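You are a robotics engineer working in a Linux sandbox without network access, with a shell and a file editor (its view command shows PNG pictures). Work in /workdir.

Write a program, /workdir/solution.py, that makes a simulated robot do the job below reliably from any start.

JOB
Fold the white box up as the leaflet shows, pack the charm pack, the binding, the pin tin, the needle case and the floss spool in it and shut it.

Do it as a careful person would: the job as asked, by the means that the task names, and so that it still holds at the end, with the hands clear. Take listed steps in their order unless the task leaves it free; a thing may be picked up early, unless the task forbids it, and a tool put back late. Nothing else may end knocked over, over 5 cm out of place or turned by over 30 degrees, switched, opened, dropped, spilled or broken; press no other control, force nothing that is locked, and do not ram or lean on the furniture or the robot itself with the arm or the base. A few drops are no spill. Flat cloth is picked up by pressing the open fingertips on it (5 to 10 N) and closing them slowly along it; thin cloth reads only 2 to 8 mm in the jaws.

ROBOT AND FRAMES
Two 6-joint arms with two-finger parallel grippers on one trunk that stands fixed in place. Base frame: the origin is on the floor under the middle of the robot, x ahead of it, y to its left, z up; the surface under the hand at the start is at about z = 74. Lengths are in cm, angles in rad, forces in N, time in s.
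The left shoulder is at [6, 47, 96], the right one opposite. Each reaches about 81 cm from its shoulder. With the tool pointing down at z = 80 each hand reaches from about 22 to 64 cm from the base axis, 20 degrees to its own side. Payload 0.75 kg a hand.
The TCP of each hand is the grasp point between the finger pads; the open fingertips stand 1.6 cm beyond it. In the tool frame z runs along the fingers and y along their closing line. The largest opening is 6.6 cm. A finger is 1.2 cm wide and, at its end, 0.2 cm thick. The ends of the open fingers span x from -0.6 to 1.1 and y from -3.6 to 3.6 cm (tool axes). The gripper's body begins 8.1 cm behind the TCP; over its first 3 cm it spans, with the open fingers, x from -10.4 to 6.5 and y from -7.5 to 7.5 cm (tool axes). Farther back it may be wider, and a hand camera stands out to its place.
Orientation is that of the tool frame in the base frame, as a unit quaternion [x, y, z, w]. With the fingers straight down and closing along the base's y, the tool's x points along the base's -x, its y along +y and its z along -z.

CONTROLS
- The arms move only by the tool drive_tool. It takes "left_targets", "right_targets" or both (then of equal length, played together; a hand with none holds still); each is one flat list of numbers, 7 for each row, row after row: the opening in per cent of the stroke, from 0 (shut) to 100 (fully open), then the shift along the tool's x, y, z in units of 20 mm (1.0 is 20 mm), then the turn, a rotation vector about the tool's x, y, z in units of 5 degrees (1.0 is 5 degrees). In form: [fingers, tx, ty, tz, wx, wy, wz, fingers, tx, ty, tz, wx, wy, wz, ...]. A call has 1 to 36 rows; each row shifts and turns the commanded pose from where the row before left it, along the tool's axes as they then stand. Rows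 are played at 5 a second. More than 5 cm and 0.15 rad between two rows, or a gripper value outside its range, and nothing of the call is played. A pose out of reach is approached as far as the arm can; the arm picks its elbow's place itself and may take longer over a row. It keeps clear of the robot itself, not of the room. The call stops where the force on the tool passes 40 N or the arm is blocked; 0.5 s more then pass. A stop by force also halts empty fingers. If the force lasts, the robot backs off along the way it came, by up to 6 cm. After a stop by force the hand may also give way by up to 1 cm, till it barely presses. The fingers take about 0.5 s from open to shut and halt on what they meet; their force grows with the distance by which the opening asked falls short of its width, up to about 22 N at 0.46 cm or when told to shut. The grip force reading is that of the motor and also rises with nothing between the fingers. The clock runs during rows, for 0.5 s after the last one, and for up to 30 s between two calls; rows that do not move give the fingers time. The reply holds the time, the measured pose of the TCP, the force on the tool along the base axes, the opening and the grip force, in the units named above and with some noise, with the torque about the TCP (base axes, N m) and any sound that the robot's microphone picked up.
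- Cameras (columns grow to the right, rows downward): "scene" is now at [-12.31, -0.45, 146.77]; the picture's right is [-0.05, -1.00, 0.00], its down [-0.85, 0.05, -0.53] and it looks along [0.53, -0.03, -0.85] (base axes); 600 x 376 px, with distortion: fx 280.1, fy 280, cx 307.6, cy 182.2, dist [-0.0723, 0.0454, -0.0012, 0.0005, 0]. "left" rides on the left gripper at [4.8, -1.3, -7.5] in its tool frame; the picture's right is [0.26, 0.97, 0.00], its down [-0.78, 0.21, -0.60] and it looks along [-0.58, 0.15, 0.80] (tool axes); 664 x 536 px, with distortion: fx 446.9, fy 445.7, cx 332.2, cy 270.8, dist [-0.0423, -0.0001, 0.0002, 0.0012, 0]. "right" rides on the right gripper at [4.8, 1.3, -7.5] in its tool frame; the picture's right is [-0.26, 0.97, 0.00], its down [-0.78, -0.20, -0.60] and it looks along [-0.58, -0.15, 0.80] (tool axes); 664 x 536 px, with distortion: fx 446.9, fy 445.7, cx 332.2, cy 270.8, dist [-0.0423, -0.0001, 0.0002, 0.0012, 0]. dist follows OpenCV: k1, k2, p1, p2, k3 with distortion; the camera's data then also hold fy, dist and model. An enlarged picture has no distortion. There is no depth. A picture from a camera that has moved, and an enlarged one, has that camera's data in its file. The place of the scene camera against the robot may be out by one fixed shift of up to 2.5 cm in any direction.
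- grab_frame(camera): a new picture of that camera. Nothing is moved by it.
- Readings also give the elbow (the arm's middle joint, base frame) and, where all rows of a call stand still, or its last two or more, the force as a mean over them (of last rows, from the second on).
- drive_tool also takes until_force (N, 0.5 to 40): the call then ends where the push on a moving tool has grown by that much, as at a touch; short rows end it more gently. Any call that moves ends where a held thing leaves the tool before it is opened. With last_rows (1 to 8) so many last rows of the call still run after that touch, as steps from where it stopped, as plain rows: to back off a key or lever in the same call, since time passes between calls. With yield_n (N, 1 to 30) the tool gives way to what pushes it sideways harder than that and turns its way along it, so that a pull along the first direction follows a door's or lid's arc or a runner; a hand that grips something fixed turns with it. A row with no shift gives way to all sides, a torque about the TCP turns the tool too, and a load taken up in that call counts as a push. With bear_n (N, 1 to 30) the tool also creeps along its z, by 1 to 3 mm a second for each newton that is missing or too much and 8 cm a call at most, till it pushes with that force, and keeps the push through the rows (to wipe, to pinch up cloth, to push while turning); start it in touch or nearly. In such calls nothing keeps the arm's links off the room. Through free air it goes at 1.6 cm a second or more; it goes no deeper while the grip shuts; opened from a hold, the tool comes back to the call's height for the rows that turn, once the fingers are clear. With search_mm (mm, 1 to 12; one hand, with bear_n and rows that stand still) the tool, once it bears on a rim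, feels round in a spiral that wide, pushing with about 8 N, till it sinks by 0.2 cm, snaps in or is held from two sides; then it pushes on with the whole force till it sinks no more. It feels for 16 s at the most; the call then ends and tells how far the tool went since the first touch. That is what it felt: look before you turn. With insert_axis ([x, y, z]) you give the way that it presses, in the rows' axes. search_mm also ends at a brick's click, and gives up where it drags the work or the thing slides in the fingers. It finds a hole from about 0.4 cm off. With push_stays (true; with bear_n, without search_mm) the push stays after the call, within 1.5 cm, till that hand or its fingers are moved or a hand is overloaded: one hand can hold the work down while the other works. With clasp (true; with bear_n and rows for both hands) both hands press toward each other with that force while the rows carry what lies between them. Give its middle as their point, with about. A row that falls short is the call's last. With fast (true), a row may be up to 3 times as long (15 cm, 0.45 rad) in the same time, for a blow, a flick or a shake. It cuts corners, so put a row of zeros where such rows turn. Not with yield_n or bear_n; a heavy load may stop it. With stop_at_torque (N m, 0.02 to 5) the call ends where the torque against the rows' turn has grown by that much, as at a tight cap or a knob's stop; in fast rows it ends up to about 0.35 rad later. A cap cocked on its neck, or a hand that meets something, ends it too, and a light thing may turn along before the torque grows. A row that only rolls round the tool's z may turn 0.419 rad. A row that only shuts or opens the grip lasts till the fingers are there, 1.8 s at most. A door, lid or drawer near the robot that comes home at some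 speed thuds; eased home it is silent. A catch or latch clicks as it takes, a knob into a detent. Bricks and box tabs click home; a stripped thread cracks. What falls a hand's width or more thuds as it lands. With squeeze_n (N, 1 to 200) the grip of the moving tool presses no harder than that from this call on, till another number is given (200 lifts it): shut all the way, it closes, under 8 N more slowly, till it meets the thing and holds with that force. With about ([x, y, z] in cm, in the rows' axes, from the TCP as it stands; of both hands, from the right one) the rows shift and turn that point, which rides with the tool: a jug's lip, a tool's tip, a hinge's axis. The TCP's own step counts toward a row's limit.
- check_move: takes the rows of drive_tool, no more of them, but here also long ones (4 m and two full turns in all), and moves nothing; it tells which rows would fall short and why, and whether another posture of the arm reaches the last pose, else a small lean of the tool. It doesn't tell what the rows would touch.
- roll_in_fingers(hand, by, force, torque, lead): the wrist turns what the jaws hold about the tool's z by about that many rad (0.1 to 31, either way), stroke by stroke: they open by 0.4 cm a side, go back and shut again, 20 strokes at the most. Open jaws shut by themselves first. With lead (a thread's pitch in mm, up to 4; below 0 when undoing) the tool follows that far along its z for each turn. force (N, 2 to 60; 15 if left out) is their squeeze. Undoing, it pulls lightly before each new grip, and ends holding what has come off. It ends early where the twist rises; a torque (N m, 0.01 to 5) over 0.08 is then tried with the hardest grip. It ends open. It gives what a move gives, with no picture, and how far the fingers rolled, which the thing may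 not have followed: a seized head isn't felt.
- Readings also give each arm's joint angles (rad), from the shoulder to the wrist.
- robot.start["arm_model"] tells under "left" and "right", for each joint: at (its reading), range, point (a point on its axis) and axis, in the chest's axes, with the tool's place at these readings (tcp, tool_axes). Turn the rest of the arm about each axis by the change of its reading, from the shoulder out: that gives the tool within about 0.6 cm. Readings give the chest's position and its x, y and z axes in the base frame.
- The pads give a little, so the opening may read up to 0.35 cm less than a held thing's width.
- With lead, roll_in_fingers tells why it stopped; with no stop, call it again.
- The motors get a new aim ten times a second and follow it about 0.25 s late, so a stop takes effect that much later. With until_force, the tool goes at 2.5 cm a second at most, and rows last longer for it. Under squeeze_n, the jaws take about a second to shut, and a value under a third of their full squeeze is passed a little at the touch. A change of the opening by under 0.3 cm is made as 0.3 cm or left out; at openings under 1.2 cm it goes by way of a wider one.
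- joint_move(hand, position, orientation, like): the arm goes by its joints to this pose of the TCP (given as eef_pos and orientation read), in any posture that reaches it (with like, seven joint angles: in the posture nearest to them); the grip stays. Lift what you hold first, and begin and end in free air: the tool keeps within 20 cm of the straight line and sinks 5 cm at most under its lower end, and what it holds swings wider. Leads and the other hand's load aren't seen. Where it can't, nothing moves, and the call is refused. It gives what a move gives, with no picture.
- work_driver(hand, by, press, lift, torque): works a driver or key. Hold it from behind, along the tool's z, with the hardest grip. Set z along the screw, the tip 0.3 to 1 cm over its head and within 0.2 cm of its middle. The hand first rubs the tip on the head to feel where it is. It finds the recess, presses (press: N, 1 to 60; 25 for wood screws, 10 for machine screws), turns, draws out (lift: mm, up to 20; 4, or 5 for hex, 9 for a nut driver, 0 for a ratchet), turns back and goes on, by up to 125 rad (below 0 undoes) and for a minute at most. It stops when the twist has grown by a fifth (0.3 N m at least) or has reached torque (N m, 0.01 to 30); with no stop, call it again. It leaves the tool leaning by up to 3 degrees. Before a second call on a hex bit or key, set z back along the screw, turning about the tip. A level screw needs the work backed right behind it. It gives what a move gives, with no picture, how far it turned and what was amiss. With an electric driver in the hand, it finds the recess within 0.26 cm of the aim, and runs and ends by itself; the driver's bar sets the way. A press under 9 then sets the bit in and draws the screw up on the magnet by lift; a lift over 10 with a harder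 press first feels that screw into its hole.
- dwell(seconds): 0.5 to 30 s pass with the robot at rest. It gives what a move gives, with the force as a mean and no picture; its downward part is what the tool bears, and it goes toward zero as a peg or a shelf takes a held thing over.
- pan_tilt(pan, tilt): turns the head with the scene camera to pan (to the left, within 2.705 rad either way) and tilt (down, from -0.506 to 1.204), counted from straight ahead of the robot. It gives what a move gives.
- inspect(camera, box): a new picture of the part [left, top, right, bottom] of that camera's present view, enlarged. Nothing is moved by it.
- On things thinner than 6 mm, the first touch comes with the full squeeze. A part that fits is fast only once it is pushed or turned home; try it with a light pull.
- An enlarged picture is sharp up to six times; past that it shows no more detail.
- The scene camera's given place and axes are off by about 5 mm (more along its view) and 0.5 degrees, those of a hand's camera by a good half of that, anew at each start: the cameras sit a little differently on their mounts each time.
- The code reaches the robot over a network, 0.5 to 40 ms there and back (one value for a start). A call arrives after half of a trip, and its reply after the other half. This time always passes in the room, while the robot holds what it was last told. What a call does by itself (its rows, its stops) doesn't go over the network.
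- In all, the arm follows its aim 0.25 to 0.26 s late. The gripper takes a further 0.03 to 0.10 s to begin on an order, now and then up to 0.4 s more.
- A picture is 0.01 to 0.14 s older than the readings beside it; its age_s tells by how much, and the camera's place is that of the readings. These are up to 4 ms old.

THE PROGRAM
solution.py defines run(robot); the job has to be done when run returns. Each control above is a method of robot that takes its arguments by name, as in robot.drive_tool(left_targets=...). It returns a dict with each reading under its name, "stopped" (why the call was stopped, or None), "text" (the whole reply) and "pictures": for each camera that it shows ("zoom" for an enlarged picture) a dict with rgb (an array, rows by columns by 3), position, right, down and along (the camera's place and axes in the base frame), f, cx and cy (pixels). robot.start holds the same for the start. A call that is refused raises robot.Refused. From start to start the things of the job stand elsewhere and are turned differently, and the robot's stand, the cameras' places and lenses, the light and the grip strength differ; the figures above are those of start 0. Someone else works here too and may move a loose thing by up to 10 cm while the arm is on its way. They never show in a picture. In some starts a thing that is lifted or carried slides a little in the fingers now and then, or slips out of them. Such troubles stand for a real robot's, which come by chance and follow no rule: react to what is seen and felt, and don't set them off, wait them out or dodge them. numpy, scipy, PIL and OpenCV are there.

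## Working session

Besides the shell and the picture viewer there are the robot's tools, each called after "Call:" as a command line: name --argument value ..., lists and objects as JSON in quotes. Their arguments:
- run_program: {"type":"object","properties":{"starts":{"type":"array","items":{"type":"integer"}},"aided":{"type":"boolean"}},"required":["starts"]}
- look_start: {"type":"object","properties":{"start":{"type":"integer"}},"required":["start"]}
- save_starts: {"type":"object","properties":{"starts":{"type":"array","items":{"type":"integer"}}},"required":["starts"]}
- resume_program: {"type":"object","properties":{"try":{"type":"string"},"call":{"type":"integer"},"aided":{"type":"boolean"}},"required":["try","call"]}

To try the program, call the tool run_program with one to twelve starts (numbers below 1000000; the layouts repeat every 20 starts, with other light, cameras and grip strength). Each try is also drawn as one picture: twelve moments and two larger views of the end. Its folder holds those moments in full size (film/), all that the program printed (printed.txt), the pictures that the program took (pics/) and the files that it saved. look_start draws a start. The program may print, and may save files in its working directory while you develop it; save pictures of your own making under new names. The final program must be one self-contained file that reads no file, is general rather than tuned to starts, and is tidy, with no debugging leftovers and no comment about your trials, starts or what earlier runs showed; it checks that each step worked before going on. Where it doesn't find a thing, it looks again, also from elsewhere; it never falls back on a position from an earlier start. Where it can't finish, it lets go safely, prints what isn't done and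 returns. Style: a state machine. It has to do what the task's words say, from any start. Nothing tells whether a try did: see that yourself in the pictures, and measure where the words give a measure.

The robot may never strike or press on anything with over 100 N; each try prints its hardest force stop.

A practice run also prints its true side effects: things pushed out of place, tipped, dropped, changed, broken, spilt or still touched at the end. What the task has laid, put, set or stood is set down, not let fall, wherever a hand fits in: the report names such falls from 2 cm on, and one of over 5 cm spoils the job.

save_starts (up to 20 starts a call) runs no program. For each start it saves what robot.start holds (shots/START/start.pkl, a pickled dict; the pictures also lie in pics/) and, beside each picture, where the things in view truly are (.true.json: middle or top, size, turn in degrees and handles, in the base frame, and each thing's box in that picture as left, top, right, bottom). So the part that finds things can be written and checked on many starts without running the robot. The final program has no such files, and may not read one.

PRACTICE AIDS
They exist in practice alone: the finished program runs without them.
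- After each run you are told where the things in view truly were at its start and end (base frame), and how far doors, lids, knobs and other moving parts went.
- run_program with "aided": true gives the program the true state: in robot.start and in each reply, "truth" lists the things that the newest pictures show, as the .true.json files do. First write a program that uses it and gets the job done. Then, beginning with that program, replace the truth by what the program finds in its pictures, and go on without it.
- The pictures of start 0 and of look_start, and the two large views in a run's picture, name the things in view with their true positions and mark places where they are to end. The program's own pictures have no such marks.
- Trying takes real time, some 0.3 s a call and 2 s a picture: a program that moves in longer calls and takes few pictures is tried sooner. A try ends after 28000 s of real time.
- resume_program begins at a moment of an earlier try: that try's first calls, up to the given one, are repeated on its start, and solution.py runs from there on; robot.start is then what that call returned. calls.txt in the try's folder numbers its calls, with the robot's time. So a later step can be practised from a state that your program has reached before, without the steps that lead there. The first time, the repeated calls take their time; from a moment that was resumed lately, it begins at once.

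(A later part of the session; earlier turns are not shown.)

```bash
cd /workdir; wc -l src/*.py; cat src/a_base.py src/c_arm.py src/d_rig.py
```

```text
  179 src/a_base.py
  191 src/b_sight.py
  213 src/c_arm.py
  136 src/d_rig.py
  287 src/e_fold.py
  177 src/f_lid.py
  160 src/g_pack.py
  239 src/h_job.py
 1582 total
"""Folds the white mailer box, packs the quilting kit into it and shuts the lid.

Lengths are in cm, forces in N and angles in degrees (joint angles in rad). Moves are planned in the
box frame: its origin lies on the table under the middle of the floor panel, U points to the right
side wall, V to the lid. Hand poses are those of the point between the fingertips.
"""
from collections import namedtuple

import cv2
import numpy as np
from scipy.ndimage import map_coordinates
from scipy.optimize import least_squares
from scipy.spatial.transform import Rotation

TABLE = 74.0
U, V, UP = np.eye(3)


class Trouble(Exception):
    """A step could not be done."""


def cosd(angle):
    return np.cos(np.radians(angle))


def sind(angle):
    return np.sin(np.radians(angle))


def vec(*parts):
    return np.array(parts, float)


def unit(a):
    return a / np.maximum(np.linalg.norm(a, axis=-1, keepdims=True), 1e-9)


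def spin(rotvec):
    """Rotation matrix of a rotation vector in rad."""
    return cv2.Rodrigues(np.asarray(rotvec, float))[0]


def turn(axis, angle):
    return spin(np.radians(angle) * axis)


def rotvec(matrix):
    return Rotation.from_matrix(matrix).as_rotvec()


def steps(first, last, size):
    """Values after 'first' up to 'last', at most 'size' apart."""
    return np.linspace(first, last, int(np.ceil(abs(last - first) / size - 1e-9) or 1) + 1)[1:]


# ---------------------------------------------------------------- the box

HALF_CARD = 0.15
Panel = namedtuple('Panel', 'parent hinge out corners cut')


def blank():
    """The panels of the flat blank. 'cut' tells which sides of the outline are cut and not creased."""
    def both_halves(half):
        return half + [(-u, v) for u, v in reversed(half)]

    table = {
        'floor': (None, 0, V, both_halves([(9.15, -9.66), (9.15, 9.66)]), '0000'),
        'front': ('floor', 9.66, -V, both_halves([(9.25, -14.45), (9.25, -9.66)]), '1010'),
        'top': ('front', 14.45, -V, both_halves([(8.9, -15.12), (8.9, -14.45)]), '1010'),
        'inner': ('top', 15.12, -V, both_halves([(8.55, -19.6), (8.86, -15.12)]), '1011'),
        'back': ('floor', 9.66, V, both_halves([(9.15, 9.66), (9.15, 14.46)]), '1010'),
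        'lid': ('back', 14.46, V, both_halves([(8.58, 14.46), (8.58, 32.6)]), '0000'),
        'tuck': ('lid', 32.6, V, both_halves([(8.15, 32.6), (7.0, 36.5)]), '1110'),
    }
    for side, s in (('left', -1), ('right', 1)):
        for name, parent, hinge, out, corners, cut in (
                ('side', 'floor', 9.15, s * U, [(9.15, -9.3), (13.95, -9.3), (13.95, 9.3), (9.15, 9.3)], '0100'),
                ('front ear', side + ' side', 9.3, -V,
                 [(9.45, -9.3), (9.45, -15.2), (12.7, -15.2), (13.75, -13.2), (13.75, -9.3)], '11110'),
                ('back ear', side + ' side', 9.3, V,
                 [(9.45, 9.3), (13.75, 9.3), (13.75, 12.85), (12.7, 14.78), (9.45, 14.78)], '01111'),
                ('wing', 'lid', 8.58, s * U,
                 [(8.58, 15.05), (10.1, 15.7), (11.2, 16.85), (12.65, 19.2), (12.65, 30.35), (8.58, 31.97)], '111110')):
            table[f'{side} {name}'] = (parent, hinge, out, [(s * u, v) for u, v in corners], cut)
    for s in (-1, 1):
        table[f'tab {s}'] = ('inner', 19.6, -V, [(s * u, v) for u, v in (
            (3.2, -19.6), (3.35, -19.88), (6.55, -19.88), (6.7, -19.6))], '1110')
    return {name: Panel(parent, hinge * out + HALF_CARD * UP, out, np.array(corners, float), cut)
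            for name, (parent, hinge, out, corners, cut) in table.items()}


PANELS = blank()
CREASES = [name for name, panel in PANELS.items() if panel.parent and not name.startswith('tab')]


def outlines():
    """Points along all panel outlines, and the half planes that bound each panel."""
    points, bounds = [], np.zeros((len(PANELS), 6, 3))
    for k, panel in enumerate(PANELS.values()):
        for i, (a, b) in enumerate(zip(panel.corners, np.roll(panel.corners, -1, 0))):
            length, along = np.linalg.norm(b - a), unit(b - a)
            out = vec(along[1], -along[0])
            out *= np.sign(out @ (a - panel.corners.mean(0)))
            bounds[k, i] = *out, -out @ a
            if length > 1:
                points += [(*(a + along * s), HALF_CARD, *out, 0, k, panel.cut[i] == '1')
                           for s in np.linspace(0.3, length - 0.3, int(length / 0.5))]
    points = np.array(points)
    return points[:, :3], points[:, 3:6], points[:, 6].astype(int), points[:, 7] > 0, bounds


RIM, RIM_OUT, RIM_PANEL, RIM_CUT, BOUNDS = outlines()


class Box:
    """The place of the box on the table (x, y, yaw) and the angles of its creases."""

    def __init__(self, place, angles=()):
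        self.place = np.array(place, float)
        self.angle = {**dict.fromkeys(CREASES, 0.0), **dict(angles)}

    @property
    def origin(self):
        return vec(*self.place[:2], TABLE)

    @property
    def axes(self):
        return turn(UP, self.place[2])

    def bent(self, angles):
        return Box(self.place, {**self.angle, **angles})

    def outside(self, p):
        return self.origin + np.asarray(p, float) @ self.axes.T

    def inside(self, p):
        return (p - self.origin) @ self.axes

    def frames(self):
        """Turn and shift that take each panel from the flat blank to the base frame."""
        done = {None: (self.axes, self.origin)}
        for name, panel in PANELS.items():
            R, t = done[panel.parent]
            fold = turn(vec(panel.out[1], -panel.out[0], 0), self.angle.get(name, 0.0))
            done[name] = R @ fold, t + R @ (panel.hinge - fold @ panel.hinge)
        return (np.array([done[name][i] for name in PANELS]) for i in (0, 1))

    def rim(self):
        R, t = self.frames()
        return np.einsum('nij,nj->ni', R[RIM_PANEL], RIM) + t[RIM_PANEL]

    def rim_seen(self, eye):
        """The rim points that show as an edge from 'eye': index, shift to that edge, and a vector that
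        points outward across it and is as long as the edge looks."""
        R, t = self.frames()
        points = self.rim()
        out, face = np.einsum('nij,nj->ni', R[RIM_PANEL], RIM_OUT), R[RIM_PANEL, :, 2]
        sight, along = unit(points - eye), np.cross(out, face)
        face = -face * np.sign((face * sight).sum(1))[:, None]
        across = unit(np.cross(sight, along))
        across *= np.sign((across * out).sum(1))[:, None]
        shift = HALF_CARD * RIM_CUT[:, None] * face
        start = np.einsum('kj,kji->ki', eye - t, R)[:, None]

        def first_hit(targets):
            ray = (targets - eye) @ R
            reach = (HALF_CARD - start[..., 2]) / (ray[..., 2] + 1e-9)
            hit = start[..., :2] + reach[..., None] * ray[..., :2]
            within = (hit @ BOUNDS[..., :2].transpose(0, 2, 1) + BOUNDS[:, None, :, 2]).max(2) <= 0
            within[RIM_PANEL, np.arange(len(RIM))] = False
            return np.where(within & (reach > 0), reach, np.inf).min(0)

        clear = first_hit(points + shift) > 1 - 0.45 / np.linalg.norm(points - eye, axis=1)
        against_table = np.isinf(first_hit(points + shift + 0.25 * across))
        cut_shows = RIM_CUT & ((out * sight).sum(1) < -0.3)
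        index = np.flatnonzero(clear & (against_table | cut_shows))
        return index, shift[index], (across * np.linalg.norm(np.cross(sight, along), axis=1)[:, None])[index]


# ---------------------------------------------------------------- the arms

JOINTS = [0, 1, 3, 4, 5, 6]
STIFFNESS = vec(4300, 26500, 22700, 1000, 3700, 1040)  # of the joints, in N cm per rad
PLAY = np.radians([0.25, 0.55, 0.46, 0.2, 0.13, 0.32])  # by which friction keeps them behind their command
OPEN = 6.6
TIP = 1.6

# A pose to go to, the opening of the fingers, and the (force, point) pairs with which the hand is to push there.
Aim = namedtuple('Aim', 'p R width pushes', defaults=(None, ()))


def grip_axes(closing, pointing):
    """Tool axes with the fingers closing along one direction and pointing about along the other."""
    y = unit(closing)
    z = unit(pointing - (pointing @ y) * y)
    return np.array([np.cross(y, z), y, z]).T


def upright(yaw, lean=0, toward=0):
    """Tool axes with the camera looking to the bearing 'yaw' and the fingers leaning to the bearing 'toward'."""
    return turn(vec(sind(toward), -cosd(toward), 0), lean) @ turn(UP, yaw) @ np.diag([-1, 1, -1])


class Arm:
    """Kinematics from the joints to the point between the fingertips."""

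    def __init__(self, model, chest):
        self.home, points, axes, self.limits = (np.array(model[k], float)[JOINTS]
                                                for k in ('at', 'point', 'axis', 'range'))
        self.points, self.axes = points + chest, unit(axes)
        self.limits[5] = -9, 9
        self.tool = Rotation.from_matrix(np.transpose(model['tool_axes'])).as_matrix()
        self.tip = np.add(model['tcp'], chest) + TIP * self.tool[:, 2]

    def forward(self, q):
        """Place, axes and Jacobian of the tool."""
        R, t, points, axes = np.eye(3), np.zeros(3), [], []
        for point, axis, angle in zip(self.points, self.axes, q - self.home):
            points.append(R @ point + t)
            axes.append(R @ axis)
            R = R @ spin(angle * axis)
            t = points[-1] - R @ point
        tip = R @ self.tip + t
        return tip, R @ self.tool, np.vstack([np.cross(axes, tip - points).T, np.transpose(axes)])

    def solve(self, p, R, q):
        """Joint angles near q for that pose, and by how much they miss it."""
        weight = np.repeat([1, 20], 3)
        for _ in range(60):
            p_now, R_now, jacobian = self.forward(q)
            miss = np.r_[p - p_now, rotvec(R @ R_now.T)] * weight
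            if np.linalg.norm(miss) < 1e-3:
                break
            jacobian = jacobian * weight[:, None]
            change = np.linalg.solve(jacobian.T @ jacobian + 0.5 * np.eye(6), jacobian.T @ miss)
            q = np.clip(q + change / max(1, np.abs(change).max() / 0.3), *self.limits.T)
        return q, np.linalg.norm(miss)

    def shifted(self, p, R, q, change):
        """The pose p, R after the joints have changed from q by that much."""
        (p0, R0, _), (p1, R1, _) = self.forward(q), self.forward(q + change)
        return p + p1 - p0, R1 @ R0.T @ R


class Hand:
    """Moves one hand in the box frame, allowing for the offsets, the give and the friction of its joints."""

    def __init__(self, rig, name):
        self.rig, self.name = rig, name
        self.arm = Arm(rig.last['arm_model'][name], np.array(rig.last['chest position']))
        self.offsets, self.mount, self.lag = np.zeros((3, 6))
        self.opening = min(self.width, OPEN)
        self.take_stock()

    def read(self, key):
        return np.array(self.rig.last[f'{self.name}_{key}'], float)

    @property
    def q(self):
        return self.read('joint angles')[JOINTS]

    @property
    def width(self):
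        return float(self.read('gripper_width'))

    @property
    def force(self):
        return self.read('contact_force') @ self.rig.box.axes

    def pose_read(self):
        R = Rotation.from_quat(self.read('orientation')).as_matrix()
        return self.read('eef_pos') + TIP * R[:, 2], R

    def pose_in_base(self):
        return self.arm.shifted(*self.pose_read(), self.q, self.offsets)

    def pose(self):
        p, R = self.pose_in_base()
        return self.rig.box.inside(p), self.rig.box.axes.T @ R

    def fingertip(self, toward):
        """The tip of the finger that stands on that side."""
        p, R = self.pose()
        return p + np.sign(R[:, 1] @ toward) * R[:, 1] * self.width / 2

    def take_stock(self):
        """Plans on from where the hand has got to."""
        self.command = self.arm.shifted(*self.pose_read(), self.q, PLAY * self.lag)
        self.goal = *self.pose_in_base(), np.zeros(6)
        self.joints = self.arm.solve(*self.goal[:2], self.q + self.offsets)[0]

    def in_base(self, aim):
        box = self.rig.box
        wrench = sum((np.r_[box.axes @ f, box.axes @ np.cross(at - aim.p, f)] for f, at in aim.pushes), np.zeros(6))
        return box.outside(aim.p), box.axes @ aim.R, wrench

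    def between(self, start, end, step):
        """Poses and wrenches from one goal to the next, turning the way round that the wrist allows."""
        (p0, R0, f0), (p1, R1, f1) = start, end
        swing = np.cross(R0[:, 2], R1[:, 2])
        swing = unit(swing) * np.arctan2(np.linalg.norm(swing), R0[:, 2] @ R1[:, 2])
        twist = rotvec((spin(swing) @ R0).T @ R1)[2]

        def at(t):
            return p0 + (p1 - p0) * t, spin(swing * t) @ R0 @ spin(twist * t * UP), f0 + (f1 - f0) * t

        if abs(twist) > 0.3:
            q = self.joints
            for t in steps(0, 1, 0.17):
                q = self.arm.solve(*at(t)[:2], q)[0]
            twist -= 2 * np.pi * np.sign(twist) * (abs(q[5]) > np.pi)
        rows = max(np.linalg.norm(p1 - p0) / step, np.hypot(np.linalg.norm(swing), twist) / 0.11, 1)
        return [at(t) for t in steps(0, 1, 1 / rows)]

    def rows(self, way, step):
        rows = []
        for aim in way:
            if aim.width is not None:
                self.opening = np.clip(aim.width, 0, OPEN)
            goal = self.in_base(aim)
            for p, R, wrench in self.between(self.goal, goal, step):
                q = self.arm.solve(p, R, self.joints)[0]
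                self.lag, self.joints = np.clip(self.lag + np.degrees(q - self.joints) / 0.12, -1, 1), q
                give = self.arm.forward(q)[2].T @ wrench / STIFFNESS
                (p0, R0), (p, R) = self.command, self.arm.shifted(p, R, q, PLAY * self.lag + give - self.offsets)
                shift, swing = p - p0 - TIP * (R - R0)[:, 2], rotvec(R0.T @ R)
                n = int(max(np.linalg.norm(shift) / 4.9, np.linalg.norm(swing) / 0.148)) + 1
                rows += [(self.opening / OPEN * 100, *(shift @ R0 @ spin(swing * i / n) / (2 * n)),
                          *(np.degrees(swing) / (5 * n))) for i in range(n)]
                self.command = p, R
            self.goal = goal
        return rows

    def go(self, *way, step=2.5, **options):
        """Follows the aims; tells whether it got through without a stop."""
        return self.rig.drive({self: way}, step, **options)

    def fly(self, *way, **options):
        """Like go, for a way that ends in free air."""
        through = self.go(*way, step=3.2, **options)
        self.take_stock()
        return through

    def settle(self, *way, **options):
        """Like fly, and corrects what is left of the way."""
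        through = self.fly(*way, **options)
        for _ in range(2):
            p, R = self.pose()
            if through and np.abs(np.r_[way[-1].p - p, 10 * rotvec(way[-1].R @ R.T)]).max() > 0.25:
                through = self.fly(way[-1])
        return through

    def visit(self, x, y, height, R=None, width=None, **options):
        """Flies to a pose given in the base frame; upright as it is turned, if no axes are given."""
        if R is None:
            ahead = -self.pose_in_base()[1][:, 0]
            R = upright(np.degrees(np.arctan2(ahead[1], ahead[0])))
        box = self.rig.box
        return self.fly(Aim(box.inside(vec(x, y, TABLE + height)), box.axes.T @ R, width), **options)

    def reaches(self, aim):
        return self.arm.solve(*self.in_base(aim)[:2], self.q)[1] < 0.05

    def roll_room(self, way):
        """How far the wrist's roll stays from its limits along that way, in rad."""
        q, rolls = self.q, []
        for aim in way:
            q = self.arm.solve(*self.in_base(aim)[:2], q)[0]
            rolls.append(q[5])
        rolls = np.unwrap(rolls)
        return np.pi - np.abs(rolls - 2 * np.pi * np.round((rolls.max() + rolls.min()) / (4 * np.pi))).max()

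    def best_way_round(self, plan):
        """+1 or -1: the way round of the hand for which plan(way round) leaves the wrist more room."""
        return max((1, -1), key=lambda flip: self.roll_room(plan(flip)))

    def camera(self, sight, errors=None):
        """Where the hand's camera truly was at that sight, given joint offsets and mount errors."""
        offsets, mount = (self.offsets, self.mount) if errors is None else errors.reshape(2, 6)
        q, (p, R), (eye, axes) = sight
        eye, axes = displaced(((eye - p) @ R, R.T @ axes), mount)
        p, R = self.arm.shifted(p, R, q, offsets)
        return p + R @ eye, R @ axes

    def look(self):
        """A view from the hand's camera, and the sight: the joint angles, tool pose and camera as read."""
        view = View(self.rig.call('grab_frame', camera=self.name)['pictures'][self.name])
        sight = self.q, self.pose_read(), (view.eye, view.axes)
        view.eye, view.axes = self.camera(sight)
        return view, sight


# ---------------------------------------------------------------- the robot and what it knows

LOOKOUT = {'left': (36, 32, 30), 'right': (33, -26, 28)}  # where a hand is out of the scene camera's way

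# Poses from which the hands' cameras see the table in front of the left arm, in as unlike postures as they work in.
SIGHTS = {
    'left': [(33, 25, 19, upright(0)), (35, 20, 10, upright(60)), (42, 11, 10, upright(90, 25, -90)),
             (33, 16, 10, upright(0, 25, 0)), (45, 30, 14, upright(-90, 25, 90)), (43, 42, 11, upright(-90, 15, 0)),
             (51, 26, 10, upright(-140))],
    'right': [(30, -2, 19, upright(60)), (35, 3, 11, upright(90, 10, 60)), (40, 14, 10, upright(90, 45, 70)),
              (30, 12, 10, upright(0, 40, 70)), (28, 2, 10, upright(40, 5, 70))]}


class Rig:
    """The robot with its hands and cameras, and the box as last seen."""

    def __init__(self, robot):
        self.robot, self.last = robot, robot.start
        self.box = Box((43, 21, 0))
        self.left, self.right = Hand(self, 'left'), Hand(self, 'right')
        self.scene, self.scene_error = None, np.zeros(6)
        self.clicks = 0

    def call(self, control, **arguments):
        reply = getattr(self.robot, control)(**arguments)
        if 'left_eef_pos' in reply:
            self.last = reply
        self.clicks += reply['text'].count('click')
        return reply

    def drive(self, ways, step=2.5, **options):
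        """Moves the hands along their ways together; tells whether they got through without a stop."""
        rows = {hand: hand.rows(way, step) for hand, way in ways.items()}
        count = max(map(len, rows.values()))
        for own in rows.values():
            own += [(own[-1][0], 0, 0, 0, 0, 0, 0)] * (count - len(own))
        for i in range(0, count, 36):
            targets = {hand.name + '_targets': np.ravel(own[i:i + 36]).tolist() for hand, own in rows.items()}
            if self.call('drive_tool', **targets, **options)['stopped']:
                for hand in ways:
                    hand.lag = np.zeros(6)
                    hand.take_stock()
                return False
        return True

    def wait(self, seconds):
        self.call('dwell', seconds=seconds)

    def park(self, hand):
        for _ in range(3):
            if hand.visit(*LOOKOUT[hand.name]):
                return
            p, R = hand.pose()
            hand.fly(Aim(p + np.clip(20 - p[2], 1, 8) * UP, R, OPEN))

    def find_blank(self, pan):
        """Turns the head to the table and searches it for the flat blank; tells whether it was found."""
        self.call('pan_tilt', pan=pan, tilt=0.97)
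        self.scene = View(self.call('grab_frame', camera='scene')['pictures']['scene'])
        view = self.zoom(self.box.rim(), 13)
        self.box = fit_box(search_place(self.box, view, 13, 40, 1.2), view, {})
        return self.align_scene()

    def align_scene(self):
        """Takes the scene camera's error from a view of the flat blank; tells whether the blank showed well."""
        view = self.zoom(self.box.rim(), 5)
        align_camera(self.box, view)
        fit_camera(self.box, view, (1, 0.01), (3, 2))
        if agreement(self.box, view)[0] < 0.7:
            return False
        self.scene_error = np.r_[view.eye - self.scene.eye, rotvec(view.axes @ self.scene.axes.T)]
        return True

    def zoom(self, points, margin):
        """An enlarged view of the scene camera that shows these points."""
        around = (points[:, None] + margin * np.array([U, -U, V, -V])).reshape(-1, 3)
        pixels = self.scene.project(around, displaced((self.scene.eye, self.scene.axes), self.scene_error))
        low, high, size = pixels.min(0), pixels.max(0), self.scene.size
        half = size / 2 * np.clip(((high - low) / size).max(), 1 / 6, 1)
        middle = np.clip((low + high) / 2, half, size - half)
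        reply = self.call('inspect', camera='scene', box=np.r_[middle - half, middle + half].astype(int).tolist())
        view = View(reply['pictures']['zoom'])
        view.eye, view.axes = displaced((view.eye, view.axes), self.scene_error)
        return view

    def look(self, *cases):
        """Measures the box anew. Each case that may have come about holds the limits of the angles of the creases
        that were worked on."""
        cases = cases or [{}]
        boxes = [self.box.bent({c: np.mean(limits) for c, limits in case.items()}) for case in cases]
        for reach, swing, step in ((3, 9, 0.5), (13, 40, 1.2)):
            view = self.zoom(np.vstack([box.rim() for box in (self.box, *boxes)]), reach + 0.5)
            seen = [search_place(box, view, reach, swing, step) for box in boxes]
            if step > 1:
                seen = [fit_box(box, view, dict.fromkeys(case, 30)) for box, case in zip(seen, cases)]
                view = self.zoom(np.vstack([box.rim() for box in seen]), 3.5)
            seen = likeliest([track(box, view, case) for box, case in zip(seen, cases)], view)
            if agreement(seen, view)[0] > 0.55:
                self.box = seen
                return
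        raise Trouble('the box is not to be seen')

    def calibrate(self):
        """Finds the errors of the joints and cameras from sights of the flat blank; tells whether that worked."""
        before, sights = self.box.place, []
        for hand in (self.left, self.right):
            for pose in SIGHTS[hand.name]:
                hand.visit(*pose)
                view, sight = hand.look()
                align_camera(self.box, view)
                share, count = agreement(self.box, view)
                if share > 0.6 and count > 50:
                    index, shift, points, normals = edges_of(self.box, view)
                    pixels, good = view.nearest(view.project(points), normals, 2)
                    sights.append((hand, sight, view, *(a[good] for a in (index, shift, pixels, normals))))
            self.park(hand)
        self.look()
        if np.abs((self.box.place - before) / [1, 1, 3]).max() > 0.5 or any(
                sum(sight[0] is hand for sight in sights) < 3 for hand in (self.left, self.right)):
            return False
        spread = np.r_[2, 2, 3, 2 * ([0.04] * 6 + [0.25] * 3 + [0.005] * 3)]

        def misses(x):
            rim, errors = Box(before + x[:3]).rim(), {self.left: x[3:15], self.right: x[15:]}
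            return np.concatenate([x / spread] + [
                ((view.project(rim[index] + shift, hand.camera(sight, errors[hand])) - pixels) * normals).sum(1) / 10
                for hand, sight, view, index, shift, pixels, normals in sights])

        x = least_squares(misses, np.zeros(len(spread)), x_scale=spread, loss='soft_l1', max_nfev=15).x
        self.box = Box(before + x[:3])
        for hand, errors in ((self.left, x[3:15]), (self.right, x[15:])):
            hand.offsets, hand.mount = errors.reshape(2, 6)
            hand.take_stock()
        return self.align_scene()
```

```bash
cd /workdir; cat src/e_fold.py src/f_lid.py
```

```text
# ---------------------------------------------------------------- working the card

def press_on(hand, p, R, force, width):
    """Sets the fingertips on the card at p and presses it to the table."""
    hand.fly(Aim(p + 7.5 * UP, R, width), squeeze_n=200)
    hand.settle(Aim(p + 1.2 * UP, R))
    hand.go(Aim(p + 0.1 * UP, R), Aim(p + 0.1 * UP, R, None, [(-5 * UP, p)]), step=0.5)
    p, trim = hand.pose()[0], 0
    for _ in range(3):
        hand.go(Aim(p, R, None, [(-(force + trim) * UP, p)]))
        short = force + 2 - hand.force[2]
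        if abs(short) < 3:
            break
        trim += 0.8 * short
    return p, force + trim


def lift_off(hand, height=7.5):
    p, R = hand.pose()
    hand.fly(Aim(p, R), Aim(p + 0.8 * UP, R), Aim(p * [1, 1, 0] + height * UP, R))


def slide(hand, place):
    """Pins the floor with both fingertips and slides the box to that place."""
    box = hand.rig.box
    p, force = press_on(hand, vec(0, 0, 0), upright(-90), 10, OPEN)
    way, yaw = box.inside(Box(place).origin), place[2] - box.place[2]
    hand.go(*[Aim(p + way * t, upright(yaw * t - 90), None, [(force * (0.2 * unit(way) - UP), p + way * t)])
              for t in steps(0, 1, 0.07)])
    lift_off(hand)
    hand.rig.box = Box(place, box.angle)


def take_hold(hand, p, R, width, back=7):
    """Comes in along the fingers and shuts them at p."""
    hand.fly(Aim(p - back * R[:, 2], R, width), squeeze_n=200)
    hand.settle(Aim(p, R))
    hand.go(Aim(p, R, width / 2), *[Aim(p, R, 0)] * 3)


def let_go(hand, width, back=7):
    p, R = hand.pose()
    hand.fly(Aim(p, R, width / 2), Aim(p, R, width), Aim(p, R), Aim(p - back * R[:, 2], R))


FRONT_GRIP = Aim(vec(-3, -9.3, 2.5), upright(0, 10, 0))


def side_grip(box, side):
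    return Aim(PANELS[side].out * (9.15 + 2.5 * cosd(box.angle[side])) + vec(0, -2, 2.2), upright(-90))


def carry(hand, grip, place):
    """Takes the box by a wall that stands and moves it over the table to that place."""
    box = hand.rig.box
    take_hold(hand, grip.p, grip.R, 3.5)
    p, R = hand.pose()
    way, yaw = box.inside(Box(place).outside(p)) - p, place[2] - box.place[2]
    hand.go(*[Aim(p + way * t, turn(UP, yaw * t) @ R) for t in steps(0, 1, 0.1)])
    let_go(hand, 3.5)
    hand.rig.box = Box(place, box.angle)


def hold_front(hand):
    """Takes the locked front wall and bears down on it."""
    take_hold(hand, FRONT_GRIP.p, FRONT_GRIP.R, 3.5)
    p = hand.pose()[0]
    hand.go(Aim(p, FRONT_GRIP.R, 0, [(-10 * UP, p)]))


class Stroke:
    """Bends a flap up with one hand: one fingertip pins the card inside the crease, the other one takes the
    flap's edge, and the hand rolls about the first. A stroke from past the upright goes on to press the flap over."""
    PIN, BITE = 17, 21

    def __init__(self, hand, crease):
        panel = PANELS[crease]
        self.hand, self.out, self.rest = hand, panel.out, hand.rig.box.angle[crease]
        self.hinge = panel.hinge * [1, 1, 0]
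        self.span = (panel.corners @ panel.out[:2]).max() - panel.hinge @ panel.out
        self.flat = self.rest < 12
        self.lean, self.trim, self.tip, self.inside = -3 if self.flat else -1.5, 0, self.hinge, 0
        self.flip = hand.best_way_round(lambda flip: [
            Aim(self.hinge, grip_axes(flip * self.across(lean), self.across(lean - 90))) for lean in (-5, 20, 45)])

    def across(self, lean):
        return self.out * cosd(lean) + UP * sind(lean)

    def aim(self, lean, width, opening=None, press=0, share=0, pull=0, height=0):
        """The pose with the inner fingertip in its place. 'share' of the pressure is for the outer one."""
        tip, across = self.tip + height * UP, self.across(lean)
        pushes = [(-(press + self.trim) * UP - pull * self.out, tip + share * width * self.out)] if press else ()
        return Aim(tip + across * width / 2, grip_axes(self.flip * across, self.across(lean - 90)),
                   width if opening is None else opening, pushes)

    def adjust(self, press, gain):
        short = press + 2 - self.hand.force[2]
        self.trim = np.clip(self.trim + gain * short, -5, 8 if self.flat else 5)
        return abs(short)

    def set_down(self):
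        """Stands the inner fingertip on the card and shuts the outer one against the flap's edge."""
        hand, reach = self.hand, self.span * cosd(self.rest)
        room = self.span * cosd(self.rest - 8 * (30 < self.rest < 58))
        inside = 1.1 if self.flat else min(self.span - (self.rest < 55) * 1.5, 5.9 - room)
        self.tip, width = self.hinge - inside * self.out, min(OPEN, inside + room + 0.7)
        press, share = (self.BITE, 0.4) if self.flat else (self.PIN, 0)
        hand.fly(self.aim(0, width, height=7.5), squeeze_n=8 if self.rest < 30 else 10 if self.rest < 45 else 14)
        hand.settle(self.aim(0, width, height=1.2))
        hand.go(self.aim(0, width, height=-0.1), self.aim(0, width, press=10, height=-0.1), step=0.5)
        self.tip = hand.fingertip(-self.out)
        self.inside = (self.hinge - self.tip) @ self.out
        nipped = self.inside + reach - 0.1
        tight = self.span - 0.9 if self.flat else min(nipped - 0.5, self.inside + self.span * cosd(52))
        hand.go(*[self.aim(self.lean, w, width, press, share) for w in (width, width)],
                *[self.aim(self.lean, w, tight, press, share) for w in (width - 0.3, nipped, nipped, nipped)])
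        for _ in range(3):
            if self.adjust(press, 0.9) < 3:
                break
            hand.go(self.aim(self.lean, hand.width, tight, press, share))
        if not self.flat and self.rest < 45:
            self.rest = max(self.rest, np.degrees(np.arccos(min((hand.width + 0.2 - self.inside) / self.span, 1))))

    def roll_edge(self, top):
        hand, width = self.hand, self.hand.width
        if self.flat:
            bite, self.trim = self.BITE + self.trim, 0
            hand.go(*[self.aim(self.lean, width, self.span - 0.9, bite, 0.4, pull) for pull in (3.5, 7)],
                    *[self.aim(lean, width - 0.2, self.span - 0.9, np.interp(lean, [10, 24, top], [bite, self.BITE, 14]),
                               pull=np.interp(lean, [20, top], [7, 3])) for lean in steps(self.lean, top, 3)], squeeze_n=16)
        else:
            hand.go(*[self.aim(lean, width - 0.5 * lean / 45, width - 0.9, self.PIN, pull=1)
                      for lean in steps(self.lean, top, 6.2)])
        self.lean = top

    def squeeze(self, lean, least, force):
        """Rolls on to that lean while the fingers close; tells whether they did close."""
        hand, width = self.hand, self.hand.width
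        goal = min(width, max(least, width - 0.7))
        hand.go(*[self.aim(self.lean + (lean - self.lean) * t, width + (goal - width) * t, goal - 0.25, self.PIN, pull=1)
                  for t in steps(0, 1, 0.34)], squeeze_n=force)
        self.lean = lean
        return hand.width < width - 0.2

    def width_for(self, angle, lean):
        """The opening at which the outer fingertip, on the flap's back, bends it to that angle."""
        normal = vec(sind(angle), -cosd(angle))
        return (HALF_CARD - normal @ [-self.inside, HALF_CARD]) / (normal @ [cosd(lean), sind(lean)])

    def roll_face(self):
        top = 43
        least = self.width_for(134, top)
        for lean in steps(0, top, 15):
            self.adjust(self.PIN + 3 * lean / top, 0.5)
            self.squeeze(lean, least, 10 if self.rest < 45 and lean < 35 else 14)
        for _ in range(6):
            if self.hand.width < least + 0.25 or not self.squeeze(top, least, 14):
                break

    def press_over(self, last):
        """Shuts the fingers till the flap is bent to the angle 'last'. Rolling back a little eases the joints."""
        hand, top, width = self.hand, self.lean, self.hand.width
        goal, self.lean, self.trim = self.width_for(last, 36), 36, 0
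        for t in steps(0, 1, 0.34):
            opening = width + (goal - width) * t
            hand.go(*[self.aim(top + (self.lean - top) * t, opening, opening - 0.25, 24, 0.5)] * 4, squeeze_n=200)
        hand.rig.note(f'goal {goal:.2f} inside {self.inside:.2f} tip {(hand.fingertip(-self.out) - self.tip).round(2)}')
        hand.rig.wait(15)

    def let_go(self):
        hand, width, self.trim = self.hand, self.hand.width, 0
        lean = max(self.lean - 6, min(self.lean, 20))
        hand.go(*[self.aim(self.lean + (lean - self.lean) * t, width + (OPEN - width) * t, press=10)
                  for t in steps(0, 1, 0.5 / max(OPEN - width, 0.5))], squeeze_n=200)
        hand.go(self.aim(3, OPEN, press=9), self.aim(3, OPEN))
        lift_off(hand)

    def run(self, last):
        self.set_down()
        if self.rest < 30:
            self.roll_edge(42)
        else:
            self.roll_face()
            if self.rest >= 55:
                self.press_over(last)
        self.let_go()


def fold_ear(hand, ear, last):
    """Takes an ear by its faces and swings it round to the angle 'last'."""
    box, side, end = hand.rig.box, PANELS[PANELS[ear].parent], PANELS[ear].out
    wall = min(box.angle[PANELS[ear].parent], 86)
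    upward, outward = side.out * cosd(wall) + UP * sind(wall), side.out * sind(wall) - UP * cosd(wall)
    near_side = side.out[0] < 0

    def aim(angle, height):
        along = end * cosd(angle) - outward * sind(angle)
        p = side.hinge + 9.3 * end + height * upward + 4.6 * along
        away = (p - box.inside(hand.arm.points[0])) * [1, 1, 0]
        lean = np.arcsin(np.clip((np.linalg.norm(away) - 52) / 21.6, 0, 0.7))
        R = grip_axes(np.cross(along, upward), np.tan(lean) * unit(away) - UP + 0.4 * near_side * along)
        return Aim(p, R @ turn(UP, 180) if (R[:, 0] @ along > 0) == near_side else R)

    start = max(box.angle[ear], -20)
    first, width = aim(start, 3), 3.6 + 0.13 * (start - box.angle[ear])
    hand.fly(Aim(vec(first.p[0], 0, 16), first.R, width))
    take_hold(hand, first.p, first.R, width, back=5.5)
    height = 3 + (hand.pose()[0] - first.p)[2]
    hand.go(*[aim(angle, height) for angle in steps(start, last, 5)])
    hand.rig.wait(6)
    hand.go(*[aim(angle, height) for angle in steps(last, 88, 5.5)])
    let_go(hand, 3, back=5.5)
    hand.fly(Aim(vec(first.p[0], 2, 16), hand.pose()[1]))


def ray(angle):
    """The direction in the V-UP plane at that angle from V."""
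    return vec(0, cosd(angle), sind(angle))


def by_finger(tip, side, lean, width=OPEN, flip=1):
    """The pose that has the finger on the V side (+1) or on the other (-1) at 'tip'; leaning is toward -V."""
    return Aim(tip - side * ray(lean) * width / 2, grip_axes(flip * ray(lean), ray(lean - 90)), width)


def on_inner_wall(front, roll, distance, off=HALF_CARD):
    """A point on the inner wall's outer face, given the front wall's angle and that of the two top creases."""
    return (PANELS['front'].hinge + 4.79 * ray(180 - front) + 0.67 * ray(180 - front - roll / 2)
            + distance * ray(180 - front - roll) + off * ray(270 - front - roll))


def raise_front_flap(hand):
    """Slips a finger under the lifted edge of the inner wall and brings the front wall up."""
    angle = hand.rig.box.angle
    edge = on_inner_wall(angle['front'], angle['top'] + angle['inner'], 4.48) * [1, 1, 0]
    hand.fly(by_finger(edge + vec(0, -1.2, 7), -1, 30), squeeze_n=200)
    hand.settle(by_finger(edge + vec(0, -1.2, 0.8), -1, 30))
    hand.go(*[by_finger(edge + vec(0, v, z), -1, 30) for v, z in ((-1.2, 0.05), (0.3, 0.05), (0.5, 0.4))], step=0.5)
    hand.go(*[by_finger(on_inner_wall(front, roll, 3.6), -1, max(30, front / 2.1)) for front, roll in (
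        (3, 20), (8, 28), (15, 34), (25, 38), (35, 42), (45, 45), (55, 52), (65, 60), (72, 68), (78, 75))])
    hand.rig.wait(6)
    tip = hand.fingertip(-V)
    hand.fly(*[by_finger(tip + vec(0, v, z), -1, 30) for v, z in ((-2, 1), (-6, 2), (-14, 4))])


def roll_inner_wall(hand):
    """Rolls the inner wall over the ears with one finger, the other backing the front wall, and squeezes the two
    walls together."""
    angle, across = hand.rig.box.angle, -4.9 * U
    front0, roll0 = angle['front'], angle['top'] + angle['inner']

    def aim(front, roll, width=OPEN, distance=4.1, off=0, load=1):
        tip = across + on_inner_wall(front, roll, distance, HALF_CARD + off)
        tip = tip - 0.25 * np.clip((170 - front - roll) / 60, 0, 1) * V
        lean = np.interp(roll, [90, 165], [28, 0])
        pushes = [(load * 1.8 * (7.5 + 0.175 * roll) / distance * ray(90 - front - roll), tip)]
        if roll >= 90:
            width = min(OPEN, (tip[1] + 9.83 + np.interp(roll, [90, 120], [2, 0])) / cosd(lean))
            pushes.append((load * np.interp(roll, [90, 120, 150, 180], [4, 10, 15, 18]) * V,
                           across + on_inner_wall(front, 0, -0.7)))
        return by_finger(tip, 1, lean, width)._replace(width=width - np.interp(roll, [100, 180], [0, 0.4]), pushes=pushes)

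    def front_at(roll):
        return np.interp(roll, [50, 90, 120, 140], [65, 75, 86, 90])

    first, roll1 = aim(front0, roll0, 3, 3.1, 1.5, 0), max(roll0, 50)
    hand.fly(first._replace(p=first.p + vec(0, -3, 4)), squeeze_n=200)
    hand.settle(first)
    hand.go(*[aim(front0 + (front_at(roll1) - front0) * t, roll0 + (roll1 - roll0) * t, 3 + 3.6 * t, 3.1 + 0.8 * t, load=t)
              for t in steps(-0.14, 1, 0.15)])
    for rolls in np.array_split(steps(roll1, 180, 5), 7):
        hand.go(*[aim(front_at(roll), roll) for roll in rolls])
    hand.go(*[aim(90, 180)._replace(width=0)] * 30)


def rock_front(hand, clicks):
    """Rocks the double wall that the hand holds till its tabs click into their slots; tells whether they did.
    'clicks' is the count of clicks that had been heard before."""
    p, R = hand.pose()
    for lean in range(0, -15, -2):
        if hand.rig.clicks == clicks:
            hand.go(*[Aim(p, turn(U, lean) @ R)] * 8)
    hand.go(*[Aim(p, R)] * 2)
    let_go(hand, 3, back=8)
    return hand.rig.clicks > clicks


# ---------------------------------------------------------------- working the lid

LID = 18.14  # from the lid's hinge to the ridge, where the tuck begins


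def on_lid(slope, distance, off=HALF_CARD, back=None):
    """A point outside the lid when that points at the angle 'slope' and the back wall at the angle 'back'."""
    if back is None:
        back = np.interp(slope, [0, 20, 45, 114], [0, 13, 27, 90])
    return PANELS['back'].hinge + 4.8 * ray(back) + distance * ray(slope) + off * ray(slope - 90)


def on_tuck(slope, tuck, distance, off=HALF_CARD, back=None):
    return on_lid(slope, LID, 0, back) + distance * ray(slope + tuck) + off * ray(slope + tuck - 90)


def astride(rear, front, flip):
    """The pose that has one fingertip at each of these points."""
    lean = np.degrees(np.arctan2(*(rear - front)[:0:-1]))
    return by_finger(rear, 1, lean, np.linalg.norm(rear - front), flip)


def lift_lid(hand, holder, last):
    """'holder' tips the box till the lid's end is off the table; the other hand slips a finger under it, swings
    the lid up to the slope 'last' and lets it back."""
    angle = hand.rig.box.angle
    first, foot, (grip, axes) = angle['back'] + angle['lid'], vec(0, -9.8, 0), holder.pose()
    tilt = max(8 - first / 2, 0)
    edge = foot + turn(U, tilt) @ (on_tuck(first, angle['tuck'], 3.9, 0, angle['back']) - foot) - 2.3 * UP

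    def tipped(by, press):
        return Aim(foot + turn(U, by) @ (grip - foot), turn(U, by) @ axes, 0, [(-press * UP, grip)])

    def under(v, z, flip):
        return by_finger(edge + vec(0, v, z), 1, -55, OPEN, flip)

    def hooked(slope, flip):
        return by_finger(on_lid(slope, LID - 1), 1, np.interp(slope, [35, 100], [-55, -25]), OPEN, flip)

    flip = hand.best_way_round(lambda flip: [under(0, 0, flip), hooked(60, flip), hooked(last, flip)])
    holder.go(*[tipped(by, 2) for by in steps(0, tilt, 1.5)])
    hand.fly(under(5.5, 8, flip), squeeze_n=200)
    hand.settle(under(5, -2.8, flip))
    hand.go(under(-3.5, -2.4, flip), hooked(max(first, 15), flip), step=1)
    holder.go(*[tipped(by, 2) for by in steps(tilt, 0, 1.5)], tipped(0, 10))
    hand.go(*[hooked(slope, flip) for slope in steps(max(first, 15), last, 4)])
    hand.rig.wait(10)
    hand.go(*[hooked(slope, flip) for slope in steps(last, 50, 5)])
    p, R = hand.pose()
    hand.fly(Aim(p - 9 * R[:, 2], R))


def fold_wing(hand, wing, last):
    """Takes a wing of the raised lid by its faces, at its upper end, and swings it round to the angle 'last'."""
    angle, side = hand.rig.box.angle, PANELS[wing].out
    slope = angle['back'] + angle['lid']
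    hinge = on_lid(slope, 14.7, 0, angle['back']) + 8.58 * side

    def aim(bent, flip):
        out = side * cosd(bent) + ray(slope + 90) * sind(bent)
        tilt = np.interp(bent, [0, 140], [10, 30])
        return Aim(hinge + 2.7 * out,
                   grip_axes(flip * np.cross(out, ray(slope)), -ray(slope) * cosd(tilt) - out * sind(tilt)))

    flip = hand.best_way_round(lambda flip: [aim(bent, flip) for bent in (0, 50, 100, 150)])
    first = aim(angle[wing], flip)
    hand.fly(Aim(first.p + 12 * ray(slope) + 3 * side, first.R, 5))
    take_hold(hand, first.p, first.R, 5, back=6)
    hand.go(*[aim(bent, flip) for bent in steps(angle[wing], last, 5)])
    hand.rig.wait(10)
    hand.go(*[aim(bent, flip) for bent in steps(last, 85, 5.5)])
    let_go(hand, 3, back=9)


def fold_tuck(hand, last):
    """Takes the tuck of the raised lid by its faces and bends it to the angle 'last'; the lid dips for that."""
    angle = hand.rig.box.angle
    first, back = angle['back'] + angle['lid'], angle['back']

    def aim(tuck, flip):
        dip = np.interp(first + tuck, [100, first + last], [0, max(first + last - 145, 0)])
        return by_finger(on_tuck(first - dip, tuck, 1.2, 0, back - dip / 2), 1, first - dip + tuck - 90, 0, flip)

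    flip = hand.best_way_round(lambda flip: [aim(tuck, flip) for tuck in (0, 60, last)])
    take_hold(hand, *aim(angle['tuck'], flip)[:2], OPEN)
    hand.go(*[aim(tuck, flip) for tuck in steps(angle['tuck'], last, 5)])
    hand.rig.wait(8)
    hand.go(*[aim(tuck, flip) for tuck in steps(last, 60, 5)])
    let_go(hand, 4.5)


def swing_lid(hand, holder):
    """Hooks a finger under the lid's end and swings the lid over the tray and back, which sets its two creases.
    'holder' lets go of the front wall on the way."""
    angle = hand.rig.box.angle
    first, tuck = angle['back'] + angle['lid'], angle['tuck']

    def hooked(slope, flip, gap=0, width=OPEN):
        tip = on_lid(slope, LID, HALF_CARD + gap) - np.interp(slope, [60, 100], [2.5, 1.9]) * ray(max(slope, 55))
        return by_finger(tip, 1, -35, width, flip)

    def caged(slope, flip, back=90):
        return astride(on_lid(slope, LID - 1.9, back=back), on_tuck(slope, tuck, 2.3, back=back), flip)

    flip = hand.best_way_round(lambda flip: [hooked(20, flip), hooked(70, flip), caged(115, flip), caged(165, flip)])
    start = hooked(max(first - 4, 12), flip, 0.5)
    hand.fly(start._replace(p=start.p - 7 * start.R[:, 2] + 2 * V), start._replace(p=start.p + 2 * V), squeeze_n=200)
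    hand.settle(start)
    hand.go(*[hooked(slope, flip) for slope in steps(first, 120, 4)])
    hand.go(*[hooked(120, flip, 0, width) for width in steps(OPEN, caged(122, flip).width, 0.5)], caged(122, flip),
            squeeze_n=5)
    let_go(holder, 2.5, back=3.5)
    holder.fly(Aim(holder.pose()[0] + vec(0, -10, 2), holder.pose()[1]))
    hand.rig.park(holder)
    hand.go(*[caged(slope, flip) for slope in steps(122, 165, 3)], squeeze_n=200)
    hand.rig.wait(15)
    hand.go(*[caged(slope, flip, slope / 2 + 5) for slope in steps(165, 110, 4)])
    p, R = hand.pose()
    hand.fly(Aim(p + vec(0, 2, 2), R), Aim(p + vec(0, 6, 8), R, OPEN))


def shut_lid(left, right, bend):
    """The left hand lays the lid over and then backs the box; the right one takes the ridge between its
    fingertips, bends the tuck to the angle 'bend', leads it in behind the front wall and presses the lid home."""
    rig, angle = left.rig, left.rig.box.angle
    back, first, tuck = angle['back'], angle['back'] + angle['lid'], angle['tuck']
    behind, held = upright(90, 45, -90), 163
    flip = right.best_way_round(lambda flip: [by_finger(vec(0, -9, 6), 1, lean, 0, flip) for lean in (10, 40)])

    def on_top(slope, gap=0):
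        p = on_lid(slope, 4.5, 0.35 + gap, np.interp(slope, [first, 150, 165], [back, 85, 88]))
        return Aim(p, behind, OPEN, [(np.interp(slope, [first, 165], [0, 4]) * ray(slope + 90), p)])

    def fingertips(slope, bent):
        return on_lid(slope, LID - 2.3, back=89), on_tuck(slope, bent, 2.6, back=89)

    stop = by_finger(vec(0, -10.1, 3), 1, 42, 0, flip)
    right.fly(stop._replace(p=stop.p + vec(0, -3, 6)), squeeze_n=200)
    right.settle(stop)
    start = on_top(first, 1.2)
    left.fly(start._replace(p=start.p + vec(0, 12, 20)), start._replace(p=start.p + vec(0, 6, 2)), squeeze_n=200)
    left.settle(start)
    left.go(*[on_top(slope) for slope in steps(first, 160, 3)])
    rig.note('over')
    above = astride(*fingertips(held, tuck), flip)
    right.fly(stop._replace(p=stop.p + vec(0, -4, 2)), Aim(above.p + vec(0, -8, 5), above.R, above.width),
              Aim(above.p + vec(0, 1, 5), above.R))
    right.settle(above)
    rig.note('caged')
    backstop = vec(0, 10.3, 3.7)
    left.fly(Aim(left.pose()[0] + vec(0, 1, 1.5), behind), Aim(vec(0, 12.5, 7.5), behind), Aim(backstop + 1.5 * V, behind))
    left.settle(Aim(backstop, behind))
    rig.note('backed')
    shift = (left.pose()[0] - backstop) * V
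    right.go(*[astride(*(fingertips(held, bent) + shift), flip) for bent in steps(tuck, bend - 8, 6)])
    for _ in range(4):
        short = (left.pose()[0] - backstop + fingertips(held, bend)[1] - right.fingertip(-V))[1]
        rig.note(f'short {short:.2f} tips {right.fingertip(V).round(1)} {right.fingertip(-V).round(1)}')
        if short < 0.15:
            break
        shift = shift + (0.7 * short - 0.3) * V
        right.go(astride(*(fingertips(held, bend) + shift), flip))
    right.go(*[astride(*(fingertips(slope, bend) + shift), flip) for slope in steps(held, 169.5, 1)])
    rig.note(f'lowered {right.fingertip(V).round(1)} {right.fingertip(-V).round(1)}')
    rear, front = fingertips(169.5, bend) + shift
    for rear_z, front_v, front_z in ((7.0, 0, 5.6), (6.4, -0.5, 5.7), (6.2, -3, 5.7), (5.0, -3.3, 4.4)):
        way = np.linspace([rear, front], [(*rear[:2], rear_z), (0, shift[1] - 8.5 + front_v, front_z)], 5)[1:]
        right.go(*[astride(*tips, flip) for tips in way])
        rear, front = way[-1]
        rig.note(f'{right.fingertip(V).round(1)} {right.fingertip(-V).round(1)}')
    right.go(*[astride(rear, front, flip)._replace(pushes=[(-6 * UP, rear)])] * 3)
    rig.note(f'pressed {right.fingertip(V).round(1)}')
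    rig.wait(15)
    left.fly(Aim(backstop + 3 * V, behind), Aim(vec(0, 15, 12), behind))
    lift_off(right, 12)
```

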